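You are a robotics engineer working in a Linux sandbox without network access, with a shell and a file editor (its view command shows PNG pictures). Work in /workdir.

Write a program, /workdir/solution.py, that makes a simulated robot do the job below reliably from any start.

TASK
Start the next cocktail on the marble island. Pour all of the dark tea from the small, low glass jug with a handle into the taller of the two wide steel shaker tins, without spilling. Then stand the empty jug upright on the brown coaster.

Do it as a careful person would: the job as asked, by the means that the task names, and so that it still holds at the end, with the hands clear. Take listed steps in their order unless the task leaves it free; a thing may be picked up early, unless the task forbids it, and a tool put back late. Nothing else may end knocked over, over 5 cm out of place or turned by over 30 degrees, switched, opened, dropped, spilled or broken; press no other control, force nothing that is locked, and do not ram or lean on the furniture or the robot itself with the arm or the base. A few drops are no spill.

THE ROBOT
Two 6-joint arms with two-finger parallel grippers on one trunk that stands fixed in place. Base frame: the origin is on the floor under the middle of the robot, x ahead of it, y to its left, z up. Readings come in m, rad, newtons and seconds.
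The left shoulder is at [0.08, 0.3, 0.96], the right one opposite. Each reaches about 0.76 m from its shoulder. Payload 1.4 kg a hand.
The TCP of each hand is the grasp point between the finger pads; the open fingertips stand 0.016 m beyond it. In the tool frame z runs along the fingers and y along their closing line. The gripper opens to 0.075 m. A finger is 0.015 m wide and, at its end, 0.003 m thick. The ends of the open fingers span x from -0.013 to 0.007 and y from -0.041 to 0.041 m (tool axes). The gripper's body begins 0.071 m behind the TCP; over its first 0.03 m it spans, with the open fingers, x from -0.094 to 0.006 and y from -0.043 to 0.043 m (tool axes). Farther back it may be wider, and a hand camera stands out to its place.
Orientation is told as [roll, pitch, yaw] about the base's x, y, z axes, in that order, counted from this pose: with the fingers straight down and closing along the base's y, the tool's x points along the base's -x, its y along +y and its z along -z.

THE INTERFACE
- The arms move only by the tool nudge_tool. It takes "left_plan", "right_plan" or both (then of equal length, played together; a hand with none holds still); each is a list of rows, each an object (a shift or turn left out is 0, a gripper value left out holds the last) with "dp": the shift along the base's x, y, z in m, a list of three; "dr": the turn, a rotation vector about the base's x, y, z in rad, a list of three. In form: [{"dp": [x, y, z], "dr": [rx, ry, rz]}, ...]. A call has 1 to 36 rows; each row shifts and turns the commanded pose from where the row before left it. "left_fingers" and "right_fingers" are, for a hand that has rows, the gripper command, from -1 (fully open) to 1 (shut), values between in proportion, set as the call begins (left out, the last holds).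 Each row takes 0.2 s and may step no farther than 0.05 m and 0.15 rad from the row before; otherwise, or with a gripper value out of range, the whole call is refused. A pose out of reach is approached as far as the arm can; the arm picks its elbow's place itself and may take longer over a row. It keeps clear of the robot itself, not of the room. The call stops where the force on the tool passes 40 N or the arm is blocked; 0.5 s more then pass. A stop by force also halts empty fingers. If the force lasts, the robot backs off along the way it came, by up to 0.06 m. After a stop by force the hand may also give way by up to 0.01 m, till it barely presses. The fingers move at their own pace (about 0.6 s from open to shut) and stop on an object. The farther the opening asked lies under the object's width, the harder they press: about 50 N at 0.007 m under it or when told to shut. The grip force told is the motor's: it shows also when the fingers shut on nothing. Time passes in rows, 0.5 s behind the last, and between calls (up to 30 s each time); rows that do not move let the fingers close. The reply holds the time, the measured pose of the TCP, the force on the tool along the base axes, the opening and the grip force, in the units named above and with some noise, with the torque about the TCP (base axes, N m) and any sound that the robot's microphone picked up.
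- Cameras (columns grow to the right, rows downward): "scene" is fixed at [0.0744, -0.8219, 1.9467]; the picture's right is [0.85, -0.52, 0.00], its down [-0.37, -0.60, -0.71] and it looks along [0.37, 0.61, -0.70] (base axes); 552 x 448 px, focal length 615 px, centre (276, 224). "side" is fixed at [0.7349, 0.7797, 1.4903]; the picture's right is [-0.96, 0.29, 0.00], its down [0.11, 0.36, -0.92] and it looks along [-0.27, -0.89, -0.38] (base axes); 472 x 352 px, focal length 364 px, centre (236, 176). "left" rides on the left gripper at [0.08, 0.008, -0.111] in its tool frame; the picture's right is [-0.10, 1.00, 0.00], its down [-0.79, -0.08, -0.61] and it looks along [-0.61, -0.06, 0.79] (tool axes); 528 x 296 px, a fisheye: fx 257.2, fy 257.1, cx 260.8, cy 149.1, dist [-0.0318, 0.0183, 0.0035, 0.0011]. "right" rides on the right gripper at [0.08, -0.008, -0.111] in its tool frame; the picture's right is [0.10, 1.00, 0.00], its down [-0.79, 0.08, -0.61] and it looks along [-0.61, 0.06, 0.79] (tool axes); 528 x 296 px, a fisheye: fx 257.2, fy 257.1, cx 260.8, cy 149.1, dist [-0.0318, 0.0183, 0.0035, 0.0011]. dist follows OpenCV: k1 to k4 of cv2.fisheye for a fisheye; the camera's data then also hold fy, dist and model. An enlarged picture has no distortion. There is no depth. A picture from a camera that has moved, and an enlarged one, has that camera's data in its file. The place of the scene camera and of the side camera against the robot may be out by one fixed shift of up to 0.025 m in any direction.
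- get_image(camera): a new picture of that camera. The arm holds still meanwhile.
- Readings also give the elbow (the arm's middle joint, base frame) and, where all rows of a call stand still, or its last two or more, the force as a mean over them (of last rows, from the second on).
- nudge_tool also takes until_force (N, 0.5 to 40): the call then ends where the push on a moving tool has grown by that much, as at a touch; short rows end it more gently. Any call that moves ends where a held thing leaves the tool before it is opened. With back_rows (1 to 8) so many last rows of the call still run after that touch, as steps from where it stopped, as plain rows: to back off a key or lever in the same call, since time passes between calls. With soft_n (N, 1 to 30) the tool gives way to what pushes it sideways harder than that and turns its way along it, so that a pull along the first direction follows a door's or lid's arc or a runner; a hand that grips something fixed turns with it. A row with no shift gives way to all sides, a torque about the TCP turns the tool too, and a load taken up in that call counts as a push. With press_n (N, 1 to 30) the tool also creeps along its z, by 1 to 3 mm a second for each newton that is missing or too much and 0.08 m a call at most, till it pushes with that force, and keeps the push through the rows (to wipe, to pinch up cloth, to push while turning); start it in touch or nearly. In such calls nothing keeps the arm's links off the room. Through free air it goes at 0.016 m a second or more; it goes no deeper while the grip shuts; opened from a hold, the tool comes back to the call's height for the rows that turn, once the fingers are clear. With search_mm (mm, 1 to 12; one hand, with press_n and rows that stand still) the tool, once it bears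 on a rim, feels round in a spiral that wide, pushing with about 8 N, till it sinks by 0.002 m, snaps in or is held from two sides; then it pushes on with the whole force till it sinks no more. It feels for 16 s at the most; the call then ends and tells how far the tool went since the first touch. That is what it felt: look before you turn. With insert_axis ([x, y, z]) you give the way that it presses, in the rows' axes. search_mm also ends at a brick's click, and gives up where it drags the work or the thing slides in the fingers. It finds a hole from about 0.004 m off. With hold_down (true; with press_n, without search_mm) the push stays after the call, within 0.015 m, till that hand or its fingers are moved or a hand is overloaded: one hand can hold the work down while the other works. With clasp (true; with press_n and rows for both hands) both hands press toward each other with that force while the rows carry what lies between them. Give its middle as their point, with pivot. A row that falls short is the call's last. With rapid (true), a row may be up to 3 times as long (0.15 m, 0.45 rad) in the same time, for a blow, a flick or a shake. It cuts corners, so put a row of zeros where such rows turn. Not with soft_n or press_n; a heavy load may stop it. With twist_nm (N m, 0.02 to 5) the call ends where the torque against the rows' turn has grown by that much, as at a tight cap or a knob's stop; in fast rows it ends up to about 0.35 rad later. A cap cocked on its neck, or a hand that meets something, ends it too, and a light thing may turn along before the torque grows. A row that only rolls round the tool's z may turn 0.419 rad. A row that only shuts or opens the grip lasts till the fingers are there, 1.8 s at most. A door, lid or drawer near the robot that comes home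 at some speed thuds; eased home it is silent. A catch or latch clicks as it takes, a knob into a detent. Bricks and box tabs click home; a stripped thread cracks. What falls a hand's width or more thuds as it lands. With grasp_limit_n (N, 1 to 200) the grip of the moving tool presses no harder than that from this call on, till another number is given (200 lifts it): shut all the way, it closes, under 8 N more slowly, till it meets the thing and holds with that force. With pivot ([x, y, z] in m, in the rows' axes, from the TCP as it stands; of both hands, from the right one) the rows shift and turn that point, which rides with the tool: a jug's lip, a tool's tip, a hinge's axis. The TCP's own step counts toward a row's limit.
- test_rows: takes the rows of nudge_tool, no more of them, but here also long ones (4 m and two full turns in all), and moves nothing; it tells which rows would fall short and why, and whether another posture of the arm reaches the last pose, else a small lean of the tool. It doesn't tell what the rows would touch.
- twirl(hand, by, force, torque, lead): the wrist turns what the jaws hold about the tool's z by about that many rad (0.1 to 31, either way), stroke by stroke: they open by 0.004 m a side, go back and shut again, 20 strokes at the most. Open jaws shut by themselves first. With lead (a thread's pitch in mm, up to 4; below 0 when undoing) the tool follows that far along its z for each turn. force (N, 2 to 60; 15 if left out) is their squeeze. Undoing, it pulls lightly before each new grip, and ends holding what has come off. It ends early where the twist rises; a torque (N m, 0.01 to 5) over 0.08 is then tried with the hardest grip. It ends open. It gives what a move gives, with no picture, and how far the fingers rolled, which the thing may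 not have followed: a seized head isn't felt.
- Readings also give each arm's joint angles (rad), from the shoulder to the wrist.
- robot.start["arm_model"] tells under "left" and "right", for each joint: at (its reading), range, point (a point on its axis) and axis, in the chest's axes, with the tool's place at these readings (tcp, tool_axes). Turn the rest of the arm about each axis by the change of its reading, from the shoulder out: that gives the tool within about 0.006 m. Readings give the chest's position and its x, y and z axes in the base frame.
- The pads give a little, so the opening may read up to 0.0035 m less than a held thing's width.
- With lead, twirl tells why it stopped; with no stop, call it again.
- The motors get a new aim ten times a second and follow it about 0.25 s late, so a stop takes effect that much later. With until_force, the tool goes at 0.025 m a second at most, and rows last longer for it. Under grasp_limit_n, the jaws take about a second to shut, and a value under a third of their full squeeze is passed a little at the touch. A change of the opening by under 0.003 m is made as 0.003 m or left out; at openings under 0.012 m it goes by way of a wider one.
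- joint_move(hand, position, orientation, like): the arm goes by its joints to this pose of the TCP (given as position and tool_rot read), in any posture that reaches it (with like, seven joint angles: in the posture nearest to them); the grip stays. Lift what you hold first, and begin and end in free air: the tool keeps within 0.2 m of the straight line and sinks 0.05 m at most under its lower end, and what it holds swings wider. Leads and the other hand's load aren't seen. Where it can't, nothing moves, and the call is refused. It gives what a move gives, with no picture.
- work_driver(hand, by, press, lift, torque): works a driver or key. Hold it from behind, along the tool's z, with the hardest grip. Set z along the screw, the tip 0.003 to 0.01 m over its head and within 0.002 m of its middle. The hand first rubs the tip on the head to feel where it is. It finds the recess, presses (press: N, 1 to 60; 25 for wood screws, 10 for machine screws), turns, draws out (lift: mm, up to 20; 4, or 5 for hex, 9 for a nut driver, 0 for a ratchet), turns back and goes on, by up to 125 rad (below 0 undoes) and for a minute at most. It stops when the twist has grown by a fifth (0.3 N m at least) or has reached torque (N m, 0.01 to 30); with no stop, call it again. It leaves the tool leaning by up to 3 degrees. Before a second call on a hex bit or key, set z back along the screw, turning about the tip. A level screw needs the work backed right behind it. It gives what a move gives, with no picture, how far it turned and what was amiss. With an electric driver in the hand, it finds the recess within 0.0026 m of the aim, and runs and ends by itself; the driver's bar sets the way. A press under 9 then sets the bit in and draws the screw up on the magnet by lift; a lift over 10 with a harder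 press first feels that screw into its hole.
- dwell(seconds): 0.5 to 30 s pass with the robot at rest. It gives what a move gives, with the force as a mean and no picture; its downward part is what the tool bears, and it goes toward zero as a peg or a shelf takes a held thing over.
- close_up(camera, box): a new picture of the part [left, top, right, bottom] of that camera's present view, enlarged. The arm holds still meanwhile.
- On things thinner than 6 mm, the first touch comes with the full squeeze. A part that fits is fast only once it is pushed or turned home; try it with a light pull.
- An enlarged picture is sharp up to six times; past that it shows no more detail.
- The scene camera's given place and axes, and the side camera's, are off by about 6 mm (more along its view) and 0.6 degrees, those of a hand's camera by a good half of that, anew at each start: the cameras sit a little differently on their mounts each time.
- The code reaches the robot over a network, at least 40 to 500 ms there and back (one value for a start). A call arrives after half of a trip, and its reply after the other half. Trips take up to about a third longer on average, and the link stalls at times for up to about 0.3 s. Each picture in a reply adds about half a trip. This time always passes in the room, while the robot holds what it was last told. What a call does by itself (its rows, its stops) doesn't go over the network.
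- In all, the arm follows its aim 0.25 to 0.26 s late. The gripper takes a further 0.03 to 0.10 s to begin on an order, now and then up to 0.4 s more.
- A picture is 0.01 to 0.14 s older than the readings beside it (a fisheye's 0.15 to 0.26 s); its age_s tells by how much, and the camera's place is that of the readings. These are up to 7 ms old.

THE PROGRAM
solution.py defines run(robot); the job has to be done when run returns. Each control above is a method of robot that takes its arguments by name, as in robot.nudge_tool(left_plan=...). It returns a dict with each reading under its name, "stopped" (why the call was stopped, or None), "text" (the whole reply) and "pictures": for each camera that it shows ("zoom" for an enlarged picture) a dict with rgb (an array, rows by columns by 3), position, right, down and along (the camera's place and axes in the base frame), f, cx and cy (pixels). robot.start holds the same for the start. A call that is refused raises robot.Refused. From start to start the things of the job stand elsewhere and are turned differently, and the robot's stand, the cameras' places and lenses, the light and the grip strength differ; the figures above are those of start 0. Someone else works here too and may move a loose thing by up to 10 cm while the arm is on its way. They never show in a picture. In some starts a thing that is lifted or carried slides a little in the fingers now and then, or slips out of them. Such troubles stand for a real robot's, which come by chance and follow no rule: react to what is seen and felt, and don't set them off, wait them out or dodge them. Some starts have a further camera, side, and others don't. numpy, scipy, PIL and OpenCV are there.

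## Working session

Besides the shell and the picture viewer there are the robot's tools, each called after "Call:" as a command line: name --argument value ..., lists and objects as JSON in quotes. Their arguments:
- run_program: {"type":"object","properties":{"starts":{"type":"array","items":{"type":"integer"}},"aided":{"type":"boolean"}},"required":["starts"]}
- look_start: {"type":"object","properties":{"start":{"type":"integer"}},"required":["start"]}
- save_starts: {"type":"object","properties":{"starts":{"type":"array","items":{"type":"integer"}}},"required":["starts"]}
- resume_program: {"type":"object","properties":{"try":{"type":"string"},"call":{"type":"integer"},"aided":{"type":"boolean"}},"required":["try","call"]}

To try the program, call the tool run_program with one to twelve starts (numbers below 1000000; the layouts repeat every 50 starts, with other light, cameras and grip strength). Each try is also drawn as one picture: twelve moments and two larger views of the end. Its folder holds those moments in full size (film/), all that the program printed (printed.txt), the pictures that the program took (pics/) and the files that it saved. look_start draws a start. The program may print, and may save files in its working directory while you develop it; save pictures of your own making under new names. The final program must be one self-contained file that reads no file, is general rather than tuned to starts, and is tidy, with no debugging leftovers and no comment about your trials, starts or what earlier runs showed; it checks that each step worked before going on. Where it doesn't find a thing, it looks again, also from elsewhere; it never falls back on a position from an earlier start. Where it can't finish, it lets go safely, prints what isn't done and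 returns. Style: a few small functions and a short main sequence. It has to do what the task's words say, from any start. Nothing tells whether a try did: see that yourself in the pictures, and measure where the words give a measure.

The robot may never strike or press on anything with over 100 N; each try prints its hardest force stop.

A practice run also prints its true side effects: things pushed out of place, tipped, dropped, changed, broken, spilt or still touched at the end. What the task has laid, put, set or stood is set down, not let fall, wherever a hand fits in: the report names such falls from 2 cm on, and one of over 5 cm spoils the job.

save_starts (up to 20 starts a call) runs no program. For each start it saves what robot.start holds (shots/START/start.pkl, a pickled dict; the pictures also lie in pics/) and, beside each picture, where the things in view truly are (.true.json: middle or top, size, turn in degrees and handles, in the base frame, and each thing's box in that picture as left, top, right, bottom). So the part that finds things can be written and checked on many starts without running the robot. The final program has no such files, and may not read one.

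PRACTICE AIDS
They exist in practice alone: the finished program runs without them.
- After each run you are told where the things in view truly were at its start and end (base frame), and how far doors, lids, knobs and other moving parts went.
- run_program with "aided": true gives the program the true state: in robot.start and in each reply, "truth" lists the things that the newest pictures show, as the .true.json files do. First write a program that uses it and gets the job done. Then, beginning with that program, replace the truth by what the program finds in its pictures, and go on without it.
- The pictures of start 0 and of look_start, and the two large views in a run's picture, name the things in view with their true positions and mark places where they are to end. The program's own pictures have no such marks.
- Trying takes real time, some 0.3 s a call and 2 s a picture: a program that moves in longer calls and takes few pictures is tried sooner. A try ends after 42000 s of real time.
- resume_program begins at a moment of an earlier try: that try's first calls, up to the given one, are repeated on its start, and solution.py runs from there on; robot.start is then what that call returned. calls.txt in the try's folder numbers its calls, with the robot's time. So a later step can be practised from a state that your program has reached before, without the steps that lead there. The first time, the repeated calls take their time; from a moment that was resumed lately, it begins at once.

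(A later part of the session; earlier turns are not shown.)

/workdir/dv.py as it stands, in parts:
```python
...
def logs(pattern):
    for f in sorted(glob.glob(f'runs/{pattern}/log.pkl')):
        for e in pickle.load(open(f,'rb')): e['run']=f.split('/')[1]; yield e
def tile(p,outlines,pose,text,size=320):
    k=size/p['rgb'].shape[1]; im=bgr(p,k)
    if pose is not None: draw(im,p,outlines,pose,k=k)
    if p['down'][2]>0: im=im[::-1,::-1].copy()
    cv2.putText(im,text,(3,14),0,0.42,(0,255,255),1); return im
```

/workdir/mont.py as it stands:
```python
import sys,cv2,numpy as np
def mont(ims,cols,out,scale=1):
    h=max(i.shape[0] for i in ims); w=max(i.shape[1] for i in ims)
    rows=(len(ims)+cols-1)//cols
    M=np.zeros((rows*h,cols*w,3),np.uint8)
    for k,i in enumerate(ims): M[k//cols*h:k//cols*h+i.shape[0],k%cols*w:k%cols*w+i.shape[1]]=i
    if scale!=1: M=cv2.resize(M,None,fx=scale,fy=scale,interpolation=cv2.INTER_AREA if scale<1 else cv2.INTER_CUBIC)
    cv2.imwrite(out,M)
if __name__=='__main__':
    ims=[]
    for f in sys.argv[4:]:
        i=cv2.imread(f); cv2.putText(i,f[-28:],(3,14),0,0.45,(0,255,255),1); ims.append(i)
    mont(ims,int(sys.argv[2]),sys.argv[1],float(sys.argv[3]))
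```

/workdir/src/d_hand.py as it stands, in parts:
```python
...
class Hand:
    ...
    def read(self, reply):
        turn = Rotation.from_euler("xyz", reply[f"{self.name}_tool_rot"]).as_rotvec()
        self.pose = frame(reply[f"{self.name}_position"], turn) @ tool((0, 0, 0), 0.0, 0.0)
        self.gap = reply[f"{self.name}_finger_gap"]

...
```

```bash
cd /workdir && cat src/b_fit.py && cat src/d_hand.py
```

```text
# ---------------------------------------------------------------- fitting outlines to pictures

def project(picture, points):
    """Columns and rows at which points appear."""
    relative = (points - picture["position"]) @ np.array([picture["right"], picture["down"], picture["along"]]).T
    x, y, z = np.moveaxis(relative, -1, 0)
    if "dist" in picture:
        radius = np.hypot(x, y) + 1e-9
        angle = np.arctan2(radius, z)
        scale = angle * np.polyval([*picture["dist"][::-1], 1], angle ** 2) / radius
    else:
        scale = 1 / np.maximum(z, 1e-3)
    return (picture["cx"] - 0.5 + picture["f"] * x * scale,
            picture["cy"] - 0.5 + picture.get("fy", picture["f"]) * y * scale)


def sample(image, columns, rows):
    return cv2.remap(image, columns.astype(np.float32), rows.astype(np.float32), cv2.INTER_LINEAR)


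def blurred(image, sigma):
    return cv2.GaussianBlur(image, (0, 0), sigma)


P = dict(pre=0.7, loc=1.0, locs=2.0, noise=2.0, half=5.0, kappa=1.0, hr=0.0035, dens=1.5, N=8000, keep=80, kids=600, gens=4, stages=6, blurmax=6.0, last=1.0, prior=0.004, gap=0.002, gaps=1.5, win=0.3, wout=0.9, rim=48, r0=0.0374)


def edge_field(picture, sigma):
    """Direction of edges and thin lines as a doubled-angle vector, whatever their contrast."""
    image = blurred(picture["rgb"].astype(np.float32), P["pre"])
    dx, dy = cv2.Sobel(image, -1, 1, 0, scale=1 / 8), cv2.Sobel(image, -1, 0, 1, scale=1 / 8)
    xx, yy, xy = (dx * dx).sum(-1), (dy * dy).sum(-1), (dx * dy).sum(-1)
    energy = xx + yy
    grain = np.median(energy[::3, ::3]) + 0.1
    weight = 1 / (energy + P["loc"] * blurred(energy, 2.0) + P["noise"] * grain)
    strength = 1 - 1 / (1 + np.sqrt(energy / grain) / P["half"])
    return blurred(np.dstack([(yy - xx) * weight, -2 * xy * weight, P["kappa"] * (strength - strength.mean())]), sigma)


def curve(points):
    """Points along a line, each with the line's direction."""
    direction = np.gradient(points, axis=0)
    return np.hstack([points, direction / np.linalg.norm(direction, axis=1, keepdims=True)])


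def n(k): return int(k*P["dens"])


def ring(radii, heights, angles):
    return curve(np.reshape(radii, (-1, 1)) * level(angles) + np.outer(heights, UP))


def flanks(radii, heights, eye, grow):
    """The two silhouette lines of a turned body with this profile."""
    z = np.linspace(heights[0], heights[-1], n(16))
    radius = np.interp(z, heights, radii) + grow
    opening = np.arccos(np.clip((radius + np.gradient(radius, z) * (eye[2] - z)) / np.hypot(*eye[:2]), -1, 1))
    return np.vstack([ring(radius, z, angle_of(eye) + side * opening) for side in (1, -1)])


def glass_outline(eye, grow):
    """The jug's rim, flanks and rounded foot as seen from the eye, swollen by grow."""
    front = np.linspace(-1.5, 1.5, n(32))
    under = np.arctan2(np.cos(front) * np.hypot(*eye[:2]) - 0.04, eye[2])
    corner = max(0.003 + grow, 0.0)
    return np.vstack([ring(0.0455 + grow, 0.0655, np.linspace(0, 2 * np.pi, n(P["rim"]))),
                      ring(P["r0"] + corner * np.cos(under), 0.003 - corner * np.sin(under), angle_of(eye) + front),
                      flanks((0.0406, 0.0412, 0.042, 0.0432, 0.0453), (0.005, 0.016, 0.04, 0.052, 0.061), eye, grow)])


def handle_outline(eye, grow):
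    """The two sides of the handle's loop, and the spout."""
    sweep = np.linspace(-1.75, 1.9, n(20))
    loop = curve(np.outer(np.cos(sweep), (-0.0182, 0, 0)) + np.outer(np.sin(sweep), (-0.0033, 0, 0.0204)) + (-0.0502, 0, 0.0344))
    across = np.cross(loop[:, 3:], eye - loop[:, :3])
    across = np.pad((P["hr"] + grow) * across / np.linalg.norm(across, axis=1, keepdims=True), ((0, 0), (0, 3)))
    angles = np.linspace(-0.3, 0.3, n(14))
    return np.vstack([loop + across, loop - across, ring(0.0546 + grow - 0.024 * abs(angles), 0.0653, angles)])


def tin_outline(eye, grow):
    return np.vstack([ring(0.046 + grow, TIN_HEIGHT + 0.5 * grow * np.cos(np.linspace(0, 2 * np.pi, n(64))), angle_of(-eye) + np.linspace(0, 2 * np.pi, n(64))),
                      flanks((0.0384, 0.0435, 0.045, 0.0462), (0.06, 0.12, 0.14, 0.17), eye, grow)])


def coaster_outline(eye, grow):
    front = angle_of(eye) + np.linspace(-1.5, 1.5, n(24))
    return np.vstack([ring(COASTER_RADIUS + grow, -0.7 * grow, front), ring(COASTER_RADIUS + grow, COASTER_HEIGHT + 0.7 * grow, front + np.pi)])


def lines_of(outlines, picture, pose, blur=0.0):
    """Points, directions and weights of a thing's outlines: edges belong on them, and not just outside."""
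    eye = (picture["position"] - place_of(pose)) @ pose[:3, :3]
    gap = max(P["gap"], P["gaps"] * blur * np.linalg.norm(eye) / picture["f"])
    return np.vstack([np.pad(outline(eye, grow), ((0, 0), (0, 1)), constant_values=weight)
                      for outline in outlines for grow, weight in ((-gap, P["win"]), (0.0, 1.0), (gap, -P["wout"])) if weight])


def agreement(picture, field, lines, poses):
    """How well the lines at each pose lie on the picture's edges: about 0 by chance, 1 at best."""
    u, v = project(picture, apply(poses, lines[:, :3]))
    ends = project(picture, apply(poses[0], np.stack([lines[:, :3], lines[:, :3] + 0.001 * lines[:, 3:6]])))
    du, dv = np.diff(ends, axis=1)[:, 0]
    length = np.hypot(du, dv) + 1e-6
    wanted = np.stack([(du * du - dv * dv) / length, 2 * du * dv / length, length], 1) * lines[:, 6:]
    return sample(field, u, v).reshape(len(poses), -1) @ wanted.ravel() / (length.max() * (lines[:, 6] == 1).sum())


def fit(picture, outlines, guess, spread, pivot=(0, 0, 0)):
    """The pose near the guess whose outlines fit the picture best, and their agreement.

    spread gives the expected errors along and about the thing's own axes, turns about the pivot.
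    """
    def poses_at(offsets):
        steps = offsets * spread
        return guess @ frame(pivot + steps[:, :3], steps[:, 3:]) @ frame(np.negative(pivot))

    random = np.random.default_rng(0)
    blur = np.clip(0.15 * max(spread[:3]) * picture["f"] / np.linalg.norm(place_of(guess) - picture["position"]), 1.5, P["blurmax"])
    offsets = np.vstack([np.zeros(6), random.normal(size=(P["N"], 6))])
    for sigma in np.geomspace(blur, P["last"], P["stages"]):
        field, lines = edge_field(picture, sigma), lines_of(outlines, picture, poses_at(offsets[:1])[0], sigma)
        for _ in range(P["gens"]):
            score = agreement(picture, field, lines, poses_at(offsets))
            order = np.argsort(P["prior"] * (offsets ** 2).sum(1) / sigma - score)[:P["keep"]]
            best, quality = offsets[order], score[order[0]]
            parents, a, b = best[random.integers(len(best), size=(3, P["kids"]))]
            offsets = np.vstack([best, parents + random.uniform(0, 0.8, (P["kids"], 1)) * (a - b) + 0.01 * sigma * random.normal(size=(P["kids"], 6))])
    return poses_at(best[:1])[0], quality


# ---------------------------------------------------------------- moving

class Hand:
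    """One arm: its last readings, and smooth moves through waypoints."""

    def __init__(self, robot, name):
        self.robot, self.name = robot, name
        self.rest = tool((0.25, SHOULDER[name][1], 1.02), 0.0, np.radians(25))
        self.grip = None
        self.read(robot.start)
        self.aim = self.pose

    def read(self, reply):
        turn = Rotation.from_euler("xyz", reply[f"{self.name}_tool_rot"]).as_rotvec()
        self.pose = frame(reply[f"{self.name}_position"], turn) @ tool((0, 0, 0), 0.0, 0.0)
        self.gap = reply[f"{self.name}_finger_gap"]

    def send(self, rows, **options):
        reply = self.robot.nudge_tool(**{f"{self.name}_plan": rows}, **options)
        self.read(reply)
        if reply["stopped"] or "out of reach" in reply["text"]:
            self.aim = self.pose
            return False
        return True

    def move(self, *waypoints, speed=0.15, turn_speed=0.6, correct=1.0):
        """Ease through the waypoints; correct is how much of the arm's present lag is made up."""
        waypoints = np.array([along([self.aim, self.pose], np.array([correct]))[0], *waypoints])
        shift, turn = (np.linalg.norm(step, axis=1) for step in step_between(waypoints[:-1], waypoints[1:]))
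        clock = np.cumsum([0, *np.maximum(shift / speed, turn / turn_speed) + 1e-6])
        pieces = int(np.ceil(clock[-1] / 5.8))
        count = int(np.ceil(1.1 * clock[-1] / pieces / 0.2)) + 2
        pace = np.minimum(np.minimum(np.arange(count), np.arange(count)[::-1]) + 1, 3.0)
        part = np.cumsum([0, *pace]) / pace.sum()
        for piece in range(pieces):
            poses = along(waypoints, np.interp((piece + part) / pieces * clock[-1], clock, np.arange(len(clock))))
            self.aim = poses[-1]
            if not self.send([{"dp": dp.tolist(), "dr": dr.tolist()} for dp, dr in zip(*step_between(poses[:-1], poses[1:]))]):
                return False
        return True

    def settle(self, goal, tolerance=0.003, speed=0.05):
        """Move to the goal, and again while the soft joints leave the hand beside it."""
        self.move(goal, speed=speed)
        for _ in range(2):
            if np.linalg.norm(place_of(goal) - place_of(self.pose)) > tolerance:
                self.move(goal, speed=speed, correct=0.7)

    def open_to(self, gap):
        self.send([{}] * 5, grasp_limit_n=60, **{f"{self.name}_fingers": 1 - 2 * gap / 0.075})

    def travel(self, goal, posts, speed=0.15):
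        """Go to the goal by the shortest of a few routes that keeps clear of the posts."""
        def drawn_in(pose, by):
            return shifted(pose, -by * level(angle_of(place_of(pose) - SHOULDER[self.name])))

        routes = [[goal]] + [[drawn_in(self.pose, first), drawn_in(goal, last), goal]
                             for first, last in sorted(product((0, 0.05, 0.1, 0.17), repeat=2), key=sum)]
        margins = [path_margin(self.name, [self.pose, *route], posts, self.grip) for route in routes]
        best = np.argmax(np.minimum(margins, 0.01) - 1e-4 * np.arange(len(routes)))
        if margins[best] < -CLEARANCE:
            raise Trouble(f"the {self.name} arm has no clear way")
        self.move(*routes[best], speed=speed)
        if np.linalg.norm(place_of(goal) - place_of(self.pose)) > 0.04:
            raise Trouble(f"the {self.name} arm did not get where it was sent")
```

```bash
cd /workdir && cat collect_main.py && cat t3.py && cat dv.py && cat t11.py
```

```text
import pickle
LOG=[]
def zoom_on(robot,camera,picture,point,size):
    u,v=project(picture,point); h=picture['f']*size/np.linalg.norm(point-picture['position']); H,W=picture['rgb'].shape[:2]
    if not (0<u<W and 0<v<H): return None
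    box=[int(np.clip(u-h,0,W-20)),int(np.clip(v-h,0,H-20)),int(np.clip(u+h,20,W)),int(np.clip(v+h,20,H))]
    return robot.close_up(camera=camera,box=box)['pictures']['zoom']
TR={}
def note(r):
    for t in r['truth']: TR[t['name']]=t
def things():
    P=lambda n:np.array([*TR[n]['centre'][:2],0.915]); y=np.radians(TR['small glass jug']['yaw'])
    return upright(P('small glass jug')+0.01*level(y),y),upright(P('large shaker tin')),upright(P('coaster'))
def posts_now():
    return [(*place_of(things()[1])[:2],TIN_RIM,1.09)]
def snap(robot,camera,tag,what=(),hand=None):
    r=robot.get_image(camera=camera); note(r); p=r['pictures'][camera]
    jug,tin,co=things(); P={'jug':place_of(jug)+0.033*UP,'wide':place_of(jug)+0.033*UP+[0.03,-0.04,0],'tin':place_of(tin)+0.1*UP,'mouth':place_of(tin)+0.16*UP,'co':place_of(co)}
    if hand is not None and hand.grip is not None: P['held']=apply(hand.pose@np.linalg.inv(hand.grip),0.033*UP[None])[0]
    z={k:zoom_on(robot,camera,p,P[k],s) for k,s in what}
    LOG.append(dict(tag=tag,camera=camera,pic=p,zoom=z,truth=dict(TR),pose=hand and hand.pose,grip=hand and hand.grip,gap=hand and hand.gap))
    t=TR['small glass jug']; s=f"{tag}: jug {t['centre']} yaw {t['yaw']} tilt {t['tilt']} z {t['foot_top_z'][0]}"
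    if hand is not None and hand.grip is not None:
        c=apply(hand.pose@np.linalg.inv(hand.grip),np.array([[-0.01,0,0.0335]]))[0]; s+=f" true-read {((t['centre']-c)*1000).round()} gap {hand.gap}"
    say(s)
TEXT=[]
def say(*a): TEXT.append(' '.join(map(str,a)))
def back(pose,by,up=0):
    return shifted(pose,up*UP-by*level(angle_of(pose[:3,2])))
def lookout(name):
    heading=-np.sign(SHOULDER[name][1])*np.radians(25)
    return tool(SHOULDER[name]+0.37*level(heading)+0.155*UP,heading,np.radians(40))
class Lost(Exception): pass
def held(hand):
    if hand.gap<0.003: print('LOST',TR['small glass jug']); hand.grip=None; raise Lost
def take(robot,hand,grip):
    jug,tin,_=things(); posts=posts_now()+[(*place_of(jug)[:2],JUG_RIM,0.982)]
    hand.open_to(0.034)
    g=jug@grip; kind='H' if grip is HANDLE_GRIP else 'W'
    hand.travel(back(g,0.07 if kind=='H' else 0.095,0.04),posts)
    snap(robot,hand.name,'near'+kind,[('jug',0.09)],hand=hand)
    if apart(things()[0],jug)>0.02: print('JUG MOVED'); hand.travel(hand.rest,posts_now()); return False
    if kind=='W': hand.move(back(g,0.05,0.04)); hand.settle(back(g,0,0.035),0.006)
    else: hand.settle(back(g,0.025,0.008),0.006); snap(robot,hand.name,'closeH',[('jug',0.08)],hand=hand)
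    hand.settle(g); snap(robot,hand.name,'at'+kind,[('jug',0.08)],hand=hand)
    hand.open_to(0); hand.grip=np.linalg.inv(jug)@hand.pose
    z=hand.pose[2,3]; hand.move(lifted(hand.name,hand.pose,0.06),speed=0.05); say('  rose',round(1000*(hand.pose[2,3]-z)))
    snap(robot,hand.name,'lift'+kind,[('held',0.08)],hand=hand); held(hand)
    return True
def put(robot,hand,jug,handle):
    g=jug@hand.grip
    hand.travel(lifted(hand.name,g,0.035),posts_now(),speed=0.08); held(hand)
    hand.settle(shifted(g,0.015*UP),0.004)
    snap(robot,hand.name,'over',[('held',0.09)] if handle else [],hand=hand)
    hand.move(shifted(g,-0.018*UP),speed=0.03)
    say('  down',(1000*(place_of(hand.pose)-place_of(g))).round())
    snap(robot,hand.name,'down',hand=hand)
    hand.move(hand.pose,correct=0.4); say('  eased',(1000*(place_of(hand.pose)-place_of(g))).round())
    hand.open_to(0.034); hand.grip=None; say('  open',(1000*(place_of(hand.pose)-place_of(g))).round())
    hand.move(*([back(hand.pose,0.06,0.03)] if handle else [back(hand.pose,0,0.045),back(hand.pose,0.09,0.055)]),speed=0.06)
    snap(robot,hand.name,'off',[('jug',0.09)] if handle else [],hand=hand)
    hand.travel(hand.rest,posts_now())
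def survey(robot,tag,hands):
    full=tag=='survey'
    snap(robot,'scene',tag,[('jug',0.09)]+([('tin',0.13),('co',0.08)] if full else [('wide',0.18)] if tag in('empty','end') else []))
    if 'side' in robot.start['pictures']: snap(robot,'side',tag,[('jug',0.09)]+([('tin',0.13)] if full else []))
    for h in hands:
        h.move(lookout(h.name)); snap(robot,h.name,'look_'+tag,[('jug',0.11)]+([('tin',0.14),('co',0.1)] if full else []),hand=h)
        if h is not hands[-1]: h.move(h.rest)
def job(robot):
    note(robot.start); H={n:Hand(robot,n) for n in SHOULDER}; right=H['right']
    for h in H.values(): h.move(h.rest); h.open_to(0.034)
    survey(robot,'survey',[H['left'],right])
    for k in range(6):
        jug,tin,co=things()
        if hold_margin('right',jug,HANDLE_GRIP,posts_now())>0.004:
            if take(robot,right,HANDLE_GRIP): break
            continue
        n,g,goal=plan_turn(jug,free_spots(jug,tin,co),posts_now(),'right'); say('turn',n,place_of(goal),np.degrees(yaw_of(goal)))
        if n!='right': right.move(right.rest)
        if take(robot,H[n],g): put(robot,H[n],goal,g is HANDLE_GRIP)
        survey(robot,'turned',[right])
    start=jug; tin=things()[1]
    opt,m=plan_pour(tin,right.grip,posts_now()); P=pour_poses(tin,*opt)@right.grip
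    beside=shifted(P[0],0.09*level(yaw_of(P[0]@np.linalg.inv(right.grip))+np.radians(115)))
    right.travel(beside,posts_now(),speed=0.08); held(right)
    snap(robot,'right','beside',[('mouth',0.1),('held',0.08)],hand=right)
    if apart(tin,things()[1])>0.02: print('TIN MOVED')
    tin=things()[1]; opt,m=plan_pour(tin,right.grip,posts_now()); say('pour',opt,m); P=pour_poses(tin,*opt,ahead=AHEAD)@right.grip
    right.move(P[0],P[1],speed=0.06,turn_speed=0.3); right.settle(P[2],0.005)
    snap(robot,'right','ready',[('mouth',0.08),('held',0.08)],hand=right)
    c=apply(right.pose@np.linalg.inv(right.grip),np.array([[-0.01,0,0.0335]]))[0]
    P=shifted(P,c-TR['small glass jug']['centre']); right.settle(P[2],0.005)
    for a,b in ((3,10),(10,13)):
        say('  ok',right.move(*P[a:b],turn_speed=0.22,correct=0.5),(1000*(place_of(right.pose)-place_of(P[b-1]))).round())
        snap(robot,'right',f'pour{b}',hand=right)
    robot.dwell(seconds=3); snap(robot,'right','drained',[('held',0.08)],hand=right)
    say('  ok',right.move(*P[11::-1],turn_speed=0.5,correct=0.0)); right.travel(beside,posts_now()); snap(robot,'right','after',[('held',0.08)],hand=right); held(right)
    hand=right; land,m=plan_landing('right',things()[2],right.grip,posts_now())
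    if m<0:
        s=place_of(start); spot=upright(s,0.0); say('handover',s,hold_margin('right',spot,right.grip,posts_now()),hold_margin('left',spot,HANDLE_GRIP,posts_now()))
        put(robot,right,spot,True); hand=H['left']
        for k in range(4):
            survey(robot,'empty',[hand]); jug,tin,co=things()
            if hold_margin('left',jug,HANDLE_GRIP,posts_now())>0.002:
                if take(robot,hand,HANDLE_GRIP): break
                continue
            n,g,goal=plan_turn(jug,free_spots(jug,tin,co),posts_now(),'left'); say('turn',n,place_of(goal),np.degrees(yaw_of(goal)))
            if n!='left': hand.move(hand.rest)
            if take(robot,H[n],g): put(robot,H[n],goal,g is HANDLE_GRIP)
        land,m=plan_landing('left',things()[2],hand.grip,posts_now())
    co=things()[2]
    hand.travel(back(land@hand.grip,0.07,0.05),posts_now()); snap(robot,hand.name,'coaster',[('co',0.09),('held',0.08)],hand=hand); held(hand)
    if apart(co,things()[2])>0.02: print('COASTER MOVED')
    land,m=plan_landing(hand.name,things()[2],hand.grip,posts_now())
    put(robot,hand,land,True); survey(robot,'end',[])
AHEAD=0.0
def run(robot):
    try: job(robot)
    except (Trouble,Lost) as e: print('TROUBLE',e)
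    finally: pickle.dump(LOG,open('log.pkl','wb')); open('text.txt','w').write('\n'.join(TEXT))
exec(open('dv.py').read())
from tplan import truth
STEP=0.002
def likely_places(picture, colour, radius, height, wr, wa, count=5):
    x,y=np.meshgrid(np.arange(0.33,0.93,STEP),np.arange(-0.55,0.55,STEP),indexing='ij')
    view=sample(picture['rgb'].astype(np.float32),*project(picture,np.dstack([x,y,np.full_like(x,COUNTER_Z+height)])))
    light=view.sum(-1)
    marble=np.median(view[light>0.6*np.percentile(light,90)],0)
    cue=np.clip(colour(*np.log((view+8)/(marble+8)).T).T,0,1)*(light>0)
    dv,du=np.mgrid[-34:35,-34:35]; r=np.hypot(du,dv)*STEP/radius
    disc,around=r<0.9,(r>1.1)&(r<1.35)
    score=cv2.filter2D(cue,-1,disc/disc.sum()-wa*around/around.sum())
    f=edge_field({'rgb':view},1.0); rim=abs(r-1)<0.03; a=2*np.arctan2(dv,du)
    score+=wr*(cv2.filter2D(f[...,0],-1,-np.cos(a)*rim/rim.sum())+cv2.filter2D(f[...,1],-1,-np.sin(a)*rim/rim.sum()))
    peaks=(score==cv2.dilate(score,np.ones((31,31))))&(x>0.4)&(x<0.82)&(abs(y)<0.47)
    order=np.argsort(-score[peaks])[:count]
    return np.stack([x[peaks][order],y[peaks][order]],1),score[peaks][order]
TH={'jug':(lambda r,g,b:2.5*(b-r),0.039,0.03,0),'tin':(lambda r,g,b:-0.6*g-0.2,TIN_RIM,TIN_HEIGHT,1),'co':(lambda r,g,b:2*(r-b)-0.3,0.05,0.006,2)}
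for wr,wa in ((1.5,0.5),(3,0.5),(3,0)):
 for cam in ('scene','side'):
  for n,(col,rad,h,k) in TH.items():
    out=[];errs=[]
    for i in range(40):
        p=load(f'shots/{i}/pics/000_{cam}.png'); T=place_of(truth(i)[k])[:2]
        P,s=likely_places(p,col,rad,h,wr,wa); d=np.linalg.norm(P-T,axis=1); j=d.argmin()
        if d[j]>0.06: out.append(f'{i}:none')
        else:
            errs.append(P[j]-T)
            if j>0: out.append(f'{i}:#{j}')
    errs=np.array(errs)*1000
    print(wr,wa,cam,n,' '.join(out) if cam=='scene' else f"{len(out)} off, none {sum('none' in o for o in out)}",'| sd',errs.std(0).round(),'max',np.linalg.norm(errs,axis=1).max().round())
import glob,json,pickle,time,sys
for _f in sorted(glob.glob('src/[a-c]_*.py')): exec(open(_f).read())
from ov import load
from mont import mont
np.set_printoptions(precision=3,suppress=True,linewidth=200)
def draw(im,p,outlines,pose,col=(0,255,0),k=1):
    L=lines_of(outlines,p,pose); u,v=project(p,apply(pose,L[L[:,6]==1][::int(P['dens']),:3]))
    for a,b in zip(u,v):
        if abs(a)<1e4 and abs(b)<1e4: cv2.circle(im,(int(((a+.5)*k-.5)*16),int(((b+.5)*k-.5)*16)),14,col,-1,cv2.LINE_AA,4)
def bgr(p,k=1): return cv2.resize(p['rgb'][:,:,::-1],None,fx=k,fy=k,interpolation=cv2.INTER_CUBIC)
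def true_poses(T):
    P=lambda n:np.array([*T[n]['centre'][:2],0.915]); j=T['small glass jug']; y=np.radians(j['yaw'])
    return {'jug':upright(np.array(j['centre'])-0.0333*UP+0.01*level(y),y),'tin':upright(P('large shaker tin')),'co':upright(P('coaster'))}
def logs(pattern):
    for f in sorted(glob.glob(f'runs/{pattern}/log.pkl')):
        for e in pickle.load(open(f,'rb')): e['run']=f.split('/')[1]; yield e
def tile(p,outlines,pose,text,size=320):
    k=size/p['rgb'].shape[1]; im=bgr(p,k)
    if pose is not None: draw(im,p,outlines,pose,k=k)
    if p['down'][2]>0: im=im[::-1,::-1].copy()
    cv2.putText(im,text,(3,14),0,0.42,(0,255,255),1); return im
exec(open('bench.py').read())
R=[d for d in pickle.load(open('v/Y.pkl','rb')) if d['q']>0.2]
YAWS=np.radians(np.arange(0,360,3.0))
def votes(picture,jug):
    field=edge_field(picture,P['sg']); body=lines_of([glass_outline],picture,jug)
    radius=P['mr']*picture['f']/np.linalg.norm(place_of(jug)-picture['position'])
    for u,v in zip(*project(picture,apply(jug,body[body[:,6]>0,:3]))): cv2.circle(field,(round(u),round(v)),round(radius),(0,0,0),-1)
    poses=jug@upright((0,0,0),YAWS-yaw_of(jug))
    return np.array([agreement(picture,field,lines_of([handle_outline],picture,p),p[None])[0] for p in poses])
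def job(a):
    i,par=a; P.update(par); d=R[i]; s=votes(d['z'],d['B']); e=abs(wrap(YAWS-yaw_of(d['F'])))
    return s[e<0.12].max(),s[e>0.35].max()
base=dict(P,sg=1.0,mr=0.0018)
for ch in eval(sys.argv[1]):
    with Pool(2) as p: A=np.array(p.map(job,[(i,dict(base,**ch)) for i in range(len(R))]))
    lead=(A[:,0]-A[:,1])/np.median(A[:,0]); print(ch,np.median(A,0).round(2),np.sort(lead).round(2)[:8],[R[i]['id'][4:] for i in np.argsort(lead)[:2]])
```

```bash
cd /workdir && cat bench.py t9.py ov.py mont.py tplan.py; cat runs/009_start4/text.txt; ls runs; python -c "
exec(open('dv.py').read())
E=list(logs('009_start[246]'))
T=[]
for e in E:
    if e['tag'] in('beside','ready','after','coaster') and e['zoom'].get('held'):
        T.append(tile(e['zoom']['held'],[],None,e['run'][4:]+e['tag'],260))
print(len(T))
rows=[np.hstack([cv2.resize(t,(260,260)) for t in T[i:i+4]]) for i in range(0,12,4)]
cv2.imwrite('v/m.png',np.vstack(rows))
"
```

```text
exec(open('dv.py').read())
from multiprocessing import Pool
cv2.setNumThreads(1)
FIX=np.array([.008,.008,.008,.005,.005,.05]); FAR=np.array([.02,.02,.02,.04,.04,.08]); NEAR=np.array([.01,.01,.012,.04,.04,.07]); HELD=np.array([.004,.003,.008,.03,.12,.04])
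def items(pattern):
    out=[]
    for run in sorted({e['run'] for e in logs(pattern)}):
        full=True
        for e in logs(run):
            tag=e['tag']; full&=not tag.startswith('pour')
            for k,z in e['zoom'].items():
                if z is None or k not in('jug','held'): continue
                O=['glass_outline','handle_outline']
                if k=='held':
                    if e['gap']<0.003 or tag=='liftW': continue
                    T,sp,pv,g=e['pose']@np.linalg.inv(e['grip']),HELD,(-0.059,0,0.044),'held'
                else:
                    T,pv=true_poses(e['truth'])['jug'],(0,0,0.033)
                    g,sp=('fixed',FAR*[1,1,1,.12,.12,.6]) if e['camera'] in('scene','side') else ('look',FAR) if tag.startswith('look') else (tag[:2],NEAR)
                out.append(dict(id=f"{run[:3]}.{run[9:]} {tag} {e['camera'][:2]}",g=g+('' if full else '0'),z=z,O=O,T=T,sp=sp,pv=np.array(pv)))
    return out
def O(d): return [globals()[o] for o in d['O']]
def one(a):
    i,k,par=a; P.update(par); d=IT[i]; r=np.random.default_rng(i*100+k).normal(size=6)*d['sp']*0.7
    base=d.get('F',d['T']); r*=1.4 if 'F' in d else 0.8
    return fit(d['z'],O(d),base@frame(d['pv']+r[:3],r[3:])@frame(-d['pv']),d['sp'],d['pv'])
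def err(d,F,G):
    c=np.array([[0,0,0.033]]); a,b=apply(F,c)[0]-d['z']['position'],apply(G,c)[0]-d['z']['position']; n=np.linalg.norm
    return np.array([1000*n(a/n(a)-b/n(b))*n(b),100*(n(a)/n(b)-1),np.degrees(np.arccos(min(1,F[:3,2]@G[:3,2]))),np.degrees(wrap(yaw_of(np.linalg.inv(G)@F)))])
def bad(d,F):
    e=abs(err(d,F,d['F'])); return e[0]>3 or e[1]>2.5 or e[2]>4 or e[3]>6
def runall(par,K,idx):
    with Pool(2) as p: R=p.map(one,[(i,k,par) for i in idx for k in range(K)],chunksize=4)
    return [R[j*K:(j+1)*K] for j in range(len(idx))]
def bad(d,F):
    e=abs(err(d,F,d['F']))
    if d['g'][:4] in('fixe','look'): return e[0]>3 or e[1]>3 or e[3]>8
    pts=np.array([[-0.059,0,0.044],[0,-0.046,0.066],[0,0,0]]); return np.linalg.norm(apply(F,pts)-apply(d['F'],pts),axis=1).max()>0.006
exec(open('bench.py').read())
IT=[d for d in pickle.load(open('v/IT.pkl','rb')) if d['q']>0.2 and 'drained' not in d['id']]
base=dict(P,N=6000,keep=60,kids=500,gens=3,stages=6)
for ch in eval(sys.argv[1]):
    t0=time.time(); R=runall(dict(base,**ch),1,range(len(IT))); B={}
    for d,r in zip(IT,R):
        g=d['g'].rstrip('0'); g='close' if g in('at','cl','of') else g; B[g]=B.get(g,0)+sum(bad(d,F) for F,q in r)
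    print(ch,{k:int(v) for k,v in B.items()},sum(B.values()),'q',np.mean([q for r in R for F,q in r]).round(3),round(time.time()-t0),flush=True)
import json,cv2,numpy as np
from scipy.optimize import least_squares
def load(f):
    p={k:(np.array(v) if isinstance(v,list) else v) for k,v in json.load(open(f[:-4]+'.json')).items()}
    p['rgb']=cv2.imread(f)[:,:,::-1].copy(); return p
def proj(p,X):
    d=np.asarray(X)-p['position']; z=d@p['along']
    return np.stack([p['cx']+p['f']*(d@p['right'])/z,p['cy']+p['f']*(d@p['down'])/z],-1)
if __name__=='__main__':
    for k,f in enumerate(['runs/004_start0/pics/003_zoom.png','runs/004_start8/pics/003_zoom.png']):
        p=load(f); im=p['rgb'][:,:,::-1]
        x0,y0=(70,60) if k==0 else (130,30)
        c=cv2.resize(im[y0:y0+270,x0:x0+290],None,fx=3,fy=3,interpolation=cv2.INTER_CUBIC)
        c=cv2.convertScaleAbs(c,alpha=1.8,beta=-70 if k==0 else -40)
        for g in range(0,290,20):
            cv2.putText(c,str(g+x0),(g*3,10),0,0.35,(0,255,255)); cv2.putText(c,str(g+y0),(0,g*3),0,0.35,(0,255,255))
            for h in range(0,290,20): cv2.circle(c,(g*3+1,h*3+1),1,(0,0,255),-1)
        cv2.imwrite(f'v/t{k}.png',c)
    cv2.imwrite('v/a.png',np.hstack([cv2.imread('v/t0.png'),cv2.imread('v/t1.png')]))
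import sys,cv2,numpy as np
def mont(ims,cols,out,scale=1):
    h=max(i.shape[0] for i in ims); w=max(i.shape[1] for i in ims)
    rows=(len(ims)+cols-1)//cols
    M=np.zeros((rows*h,cols*w,3),np.uint8)
    for k,i in enumerate(ims): M[k//cols*h:k//cols*h+i.shape[0],k%cols*w:k%cols*w+i.shape[1]]=i
    if scale!=1: M=cv2.resize(M,None,fx=scale,fy=scale,interpolation=cv2.INTER_AREA if scale<1 else cv2.INTER_CUBIC)
    cv2.imwrite(out,M)
if __name__=='__main__':
    ims=[]
    for f in sys.argv[4:]:
        i=cv2.imread(f); cv2.putText(i,f[-28:],(3,14),0,0.45,(0,255,255),1); ims.append(i)
    mont(ims,int(sys.argv[2]),sys.argv[1],float(sys.argv[3]))
exec(open('src/a_geom.py').read())
import json,glob,time
def truth(i):
    T={}
    for f in glob.glob(f'shots/{i}/pics/*.true.json'):
        for t in json.load(open(f))['things']: T[t['name']]=t
    P=lambda n:np.array([*T[n]['centre'][:2],0.915]); y=np.radians(T['small glass jug']['yaw'])
    return upright(P('small glass jug')+0.01*level(y),y),upright(P('large shaker tin')),upright(P('coaster')),upright(P('vodka bottle'))
if __name__=='__main__':
  for i in range(40):
    t0=time.time()
    jug,tin,co,bo=truth(i); posts=[(*place_of(tin)[:2],TIN_RIM,1.09),(*place_of(bo)[:2],0.04,1.24)]
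    o=f'{i:2d} yaw {np.degrees(yaw_of(jug)):4.0f}'
    for k in range(5):
        m=hold_margin('right',jug,HANDLE_GRIP,posts)
        if m>0.004: break
        try: n,g,jug=plan_turn(jug,free_spots(jug,tin,co),posts,'right')
        except Trouble as e: o+=' TROUBLE'; break
        o+=f" {n[0]}{'H' if g is HANDLE_GRIP else 'W'}>{np.degrees(yaw_of(jug)):.0f}"
    opt,pm=plan_pour(tin,HANDLE_GRIP,posts)
    lm=plan_landing('right',co,HANDLE_GRIP,posts)[1]; ll=plan_landing('left',co,HANDLE_GRIP,posts)[1]
    print(f'{o:38s} hold {m*1000:3.0f} pour {pm*1000:3.0f}',np.degrees(opt[0]).round(),np.degrees(opt[1]).round(),opt[2],f'land {lm*1000:.0f} {ll*1000:.0f} t={time.time()-t0:.1f}')
survey: jug [0.568, 0.073, 0.948] yaw 94.0 tilt 0 z 0.915
survey: jug [0.568, 0.073, 0.948] yaw 94.0 tilt 0 z 0.915
look_survey: jug [0.568, 0.073, 0.948] yaw 94.0 tilt 0 z 0.915
look_survey: jug [0.568, 0.073, 0.948] yaw 94.0 tilt 0 z 0.915
turn left [0.56730244 0.08297564 0.915     ] 48.00000000000001
nearW: jug [0.568, 0.073, 0.948] yaw 94.0 tilt 0 z 0.915
atW: jug [0.568, 0.073, 0.948] yaw 94.0 tilt 0 z 0.915
  rose 40
liftW: jug [0.523, 0.09, 0.975] yaw 75.0 tilt 16 z 0.922 true-read [ -8.  -1. -10.] gap 0.0054
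over: jug [0.559, 0.077, 0.96] yaw 32.0 tilt 17 z 0.909 true-read [-1.  0. -6.] gap 0.0044
  down [ 9. -2.  8.]
down: jug [0.571, 0.073, 0.952] yaw 34.0 tilt 18 z 0.901 true-read [-0.  1. -5.] gap 0.0044
  eased [ 9. -2.  8.]
  open [ 9. -1.  8.]
off: jug [0.581, 0.075, 0.948] yaw 52.0 tilt 0 z 0.915
turned: jug [0.581, 0.075, 0.948] yaw 52.0 tilt 0 z 0.915
turned: jug [0.581, 0.075, 0.948] yaw 52.0 tilt 0 z 0.915
look_turned: jug [0.581, 0.075, 0.948] yaw 52.0 tilt 0 z 0.915
nearH: jug [0.581, 0.075, 0.948] yaw 52.0 tilt 0 z 0.915
closeH: jug [0.581, 0.075, 0.948] yaw 52.0 tilt 0 z 0.915
atH: jug [0.581, 0.075, 0.948] yaw 52.0 tilt 0 z 0.915
  rose 21
liftH: jug [0.549, 0.054, 0.964] yaw 54.0 tilt 7 z 0.922 true-read [ 0.  1. -1.] gap 0.0063
beside: jug [0.538, 0.032, 1.152] yaw 26.0 tilt 4 z 1.115 true-read [1. 0. 1.] gap 0.0063
pour ((np.float64(0.39095687751234676), np.float64(-0.21990836068566855)), (np.float64(-0.3490658503988659), np.float64(-0.08726646259971647)), 0.008) 0.010255258069133008
ready: jug [0.62, -0.017, 1.146] yaw 17.0 tilt 20 z 1.093 true-read [ 2. -1. -2.] gap 0.0063
  ok True [ 0.  0. 35.]
pour10: jug [0.637, -0.044, 1.182] yaw -21.0 tilt 88 z 1.126 true-read [  6. -11. -13.] gap 0.0061
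  ok True [ 3.  1. 19.]
pour13: jug [0.636, -0.065, 1.17] yaw -27.0 tilt 117 z 1.112 true-read [  8.  -8. -18.] gap 0.0061
drained: jug [0.636, -0.065, 1.17] yaw -27.0 tilt 117 z 1.112 true-read [  8.  -8. -18.] gap 0.0061
  ok True
after: jug [0.54, 0.031, 1.13] yaw 24.0 tilt 4 z 1.092 true-read [ 3. -2. -0.] gap 0.0061
handover [0.58715661 0.08288011 0.915     ] 0.04137811194635943 0.08723751819035597
over: jug [0.579, 0.082, 0.969] yaw 0.0 tilt 3 z 0.931 true-read [ 3. -2.  2.] gap 0.0061
  down [ 3.  5. -3.]
down: jug [0.583, 0.086, 0.949] yaw 0.0 tilt 3 z 0.912 true-read [ 3. -1.  2.] gap 0.0061
  eased [ 3.  5. -3.]
  open [ 5.  7. -1.]
off: jug [0.586, 0.086, 0.948] yaw 1.0 tilt 0 z 0.915
empty: jug [0.586, 0.086, 0.948] yaw 1.0 tilt 0 z 0.915
empty: jug [0.586, 0.086, 0.948] yaw 1.0 tilt 0 z 0.915
look_empty: jug [0.586, 0.086, 0.948] yaw 1.0 tilt 0 z 0.915
nearH: jug [0.586, 0.086, 0.948] yaw 1.0 tilt 0 z 0.915
closeH: jug [0.586, 0.086, 0.948] yaw 1.0 tilt 0 z 0.915
atH: jug [0.586, 0.086, 0.948] yaw 1.0 tilt 0 z 0.915
  rose 39
liftH: jug [0.557, 0.101, 0.984] yaw 2.0 tilt 4 z 0.946 true-read [ 0. -0. -1.] gap 0.0065
coaster: jug [0.496, 0.27, 1.02] yaw -2.0 tilt 1 z 0.985 true-read [1. 0. 4.] gap 0.0065
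over: jug [0.563, 0.271, 0.974] yaw -3.0 tilt 2 z 0.938 true-read [ 2. -0.  3.] gap 0.0065
  down [ 8.  0. -5.]
down: jug [0.573, 0.272, 0.956] yaw -3.0 tilt 3 z 0.917 true-read [1. 1. 4.] gap 0.0065
  eased [10.  0. -5.]
  open [12.  1. -1.]
off: jug [0.577, 0.274, 0.954] yaw -2.0 tilt 0 z 0.921
end: jug [0.577, 0.274, 0.954] yaw -2.0 tilt 0 z 0.921
end: jug [0.577, 0.274, 0.954] yaw -2.0 tilt 0 z 0.921003_start0
003_start3
003_start4
004_start0
004_start8
005_start0
006_start0
007_start0
007_start2
008_start0
008_start8
009_start1
009_start2
009_start3
009_start4
009_start5
009_start6
010_start5
12
```

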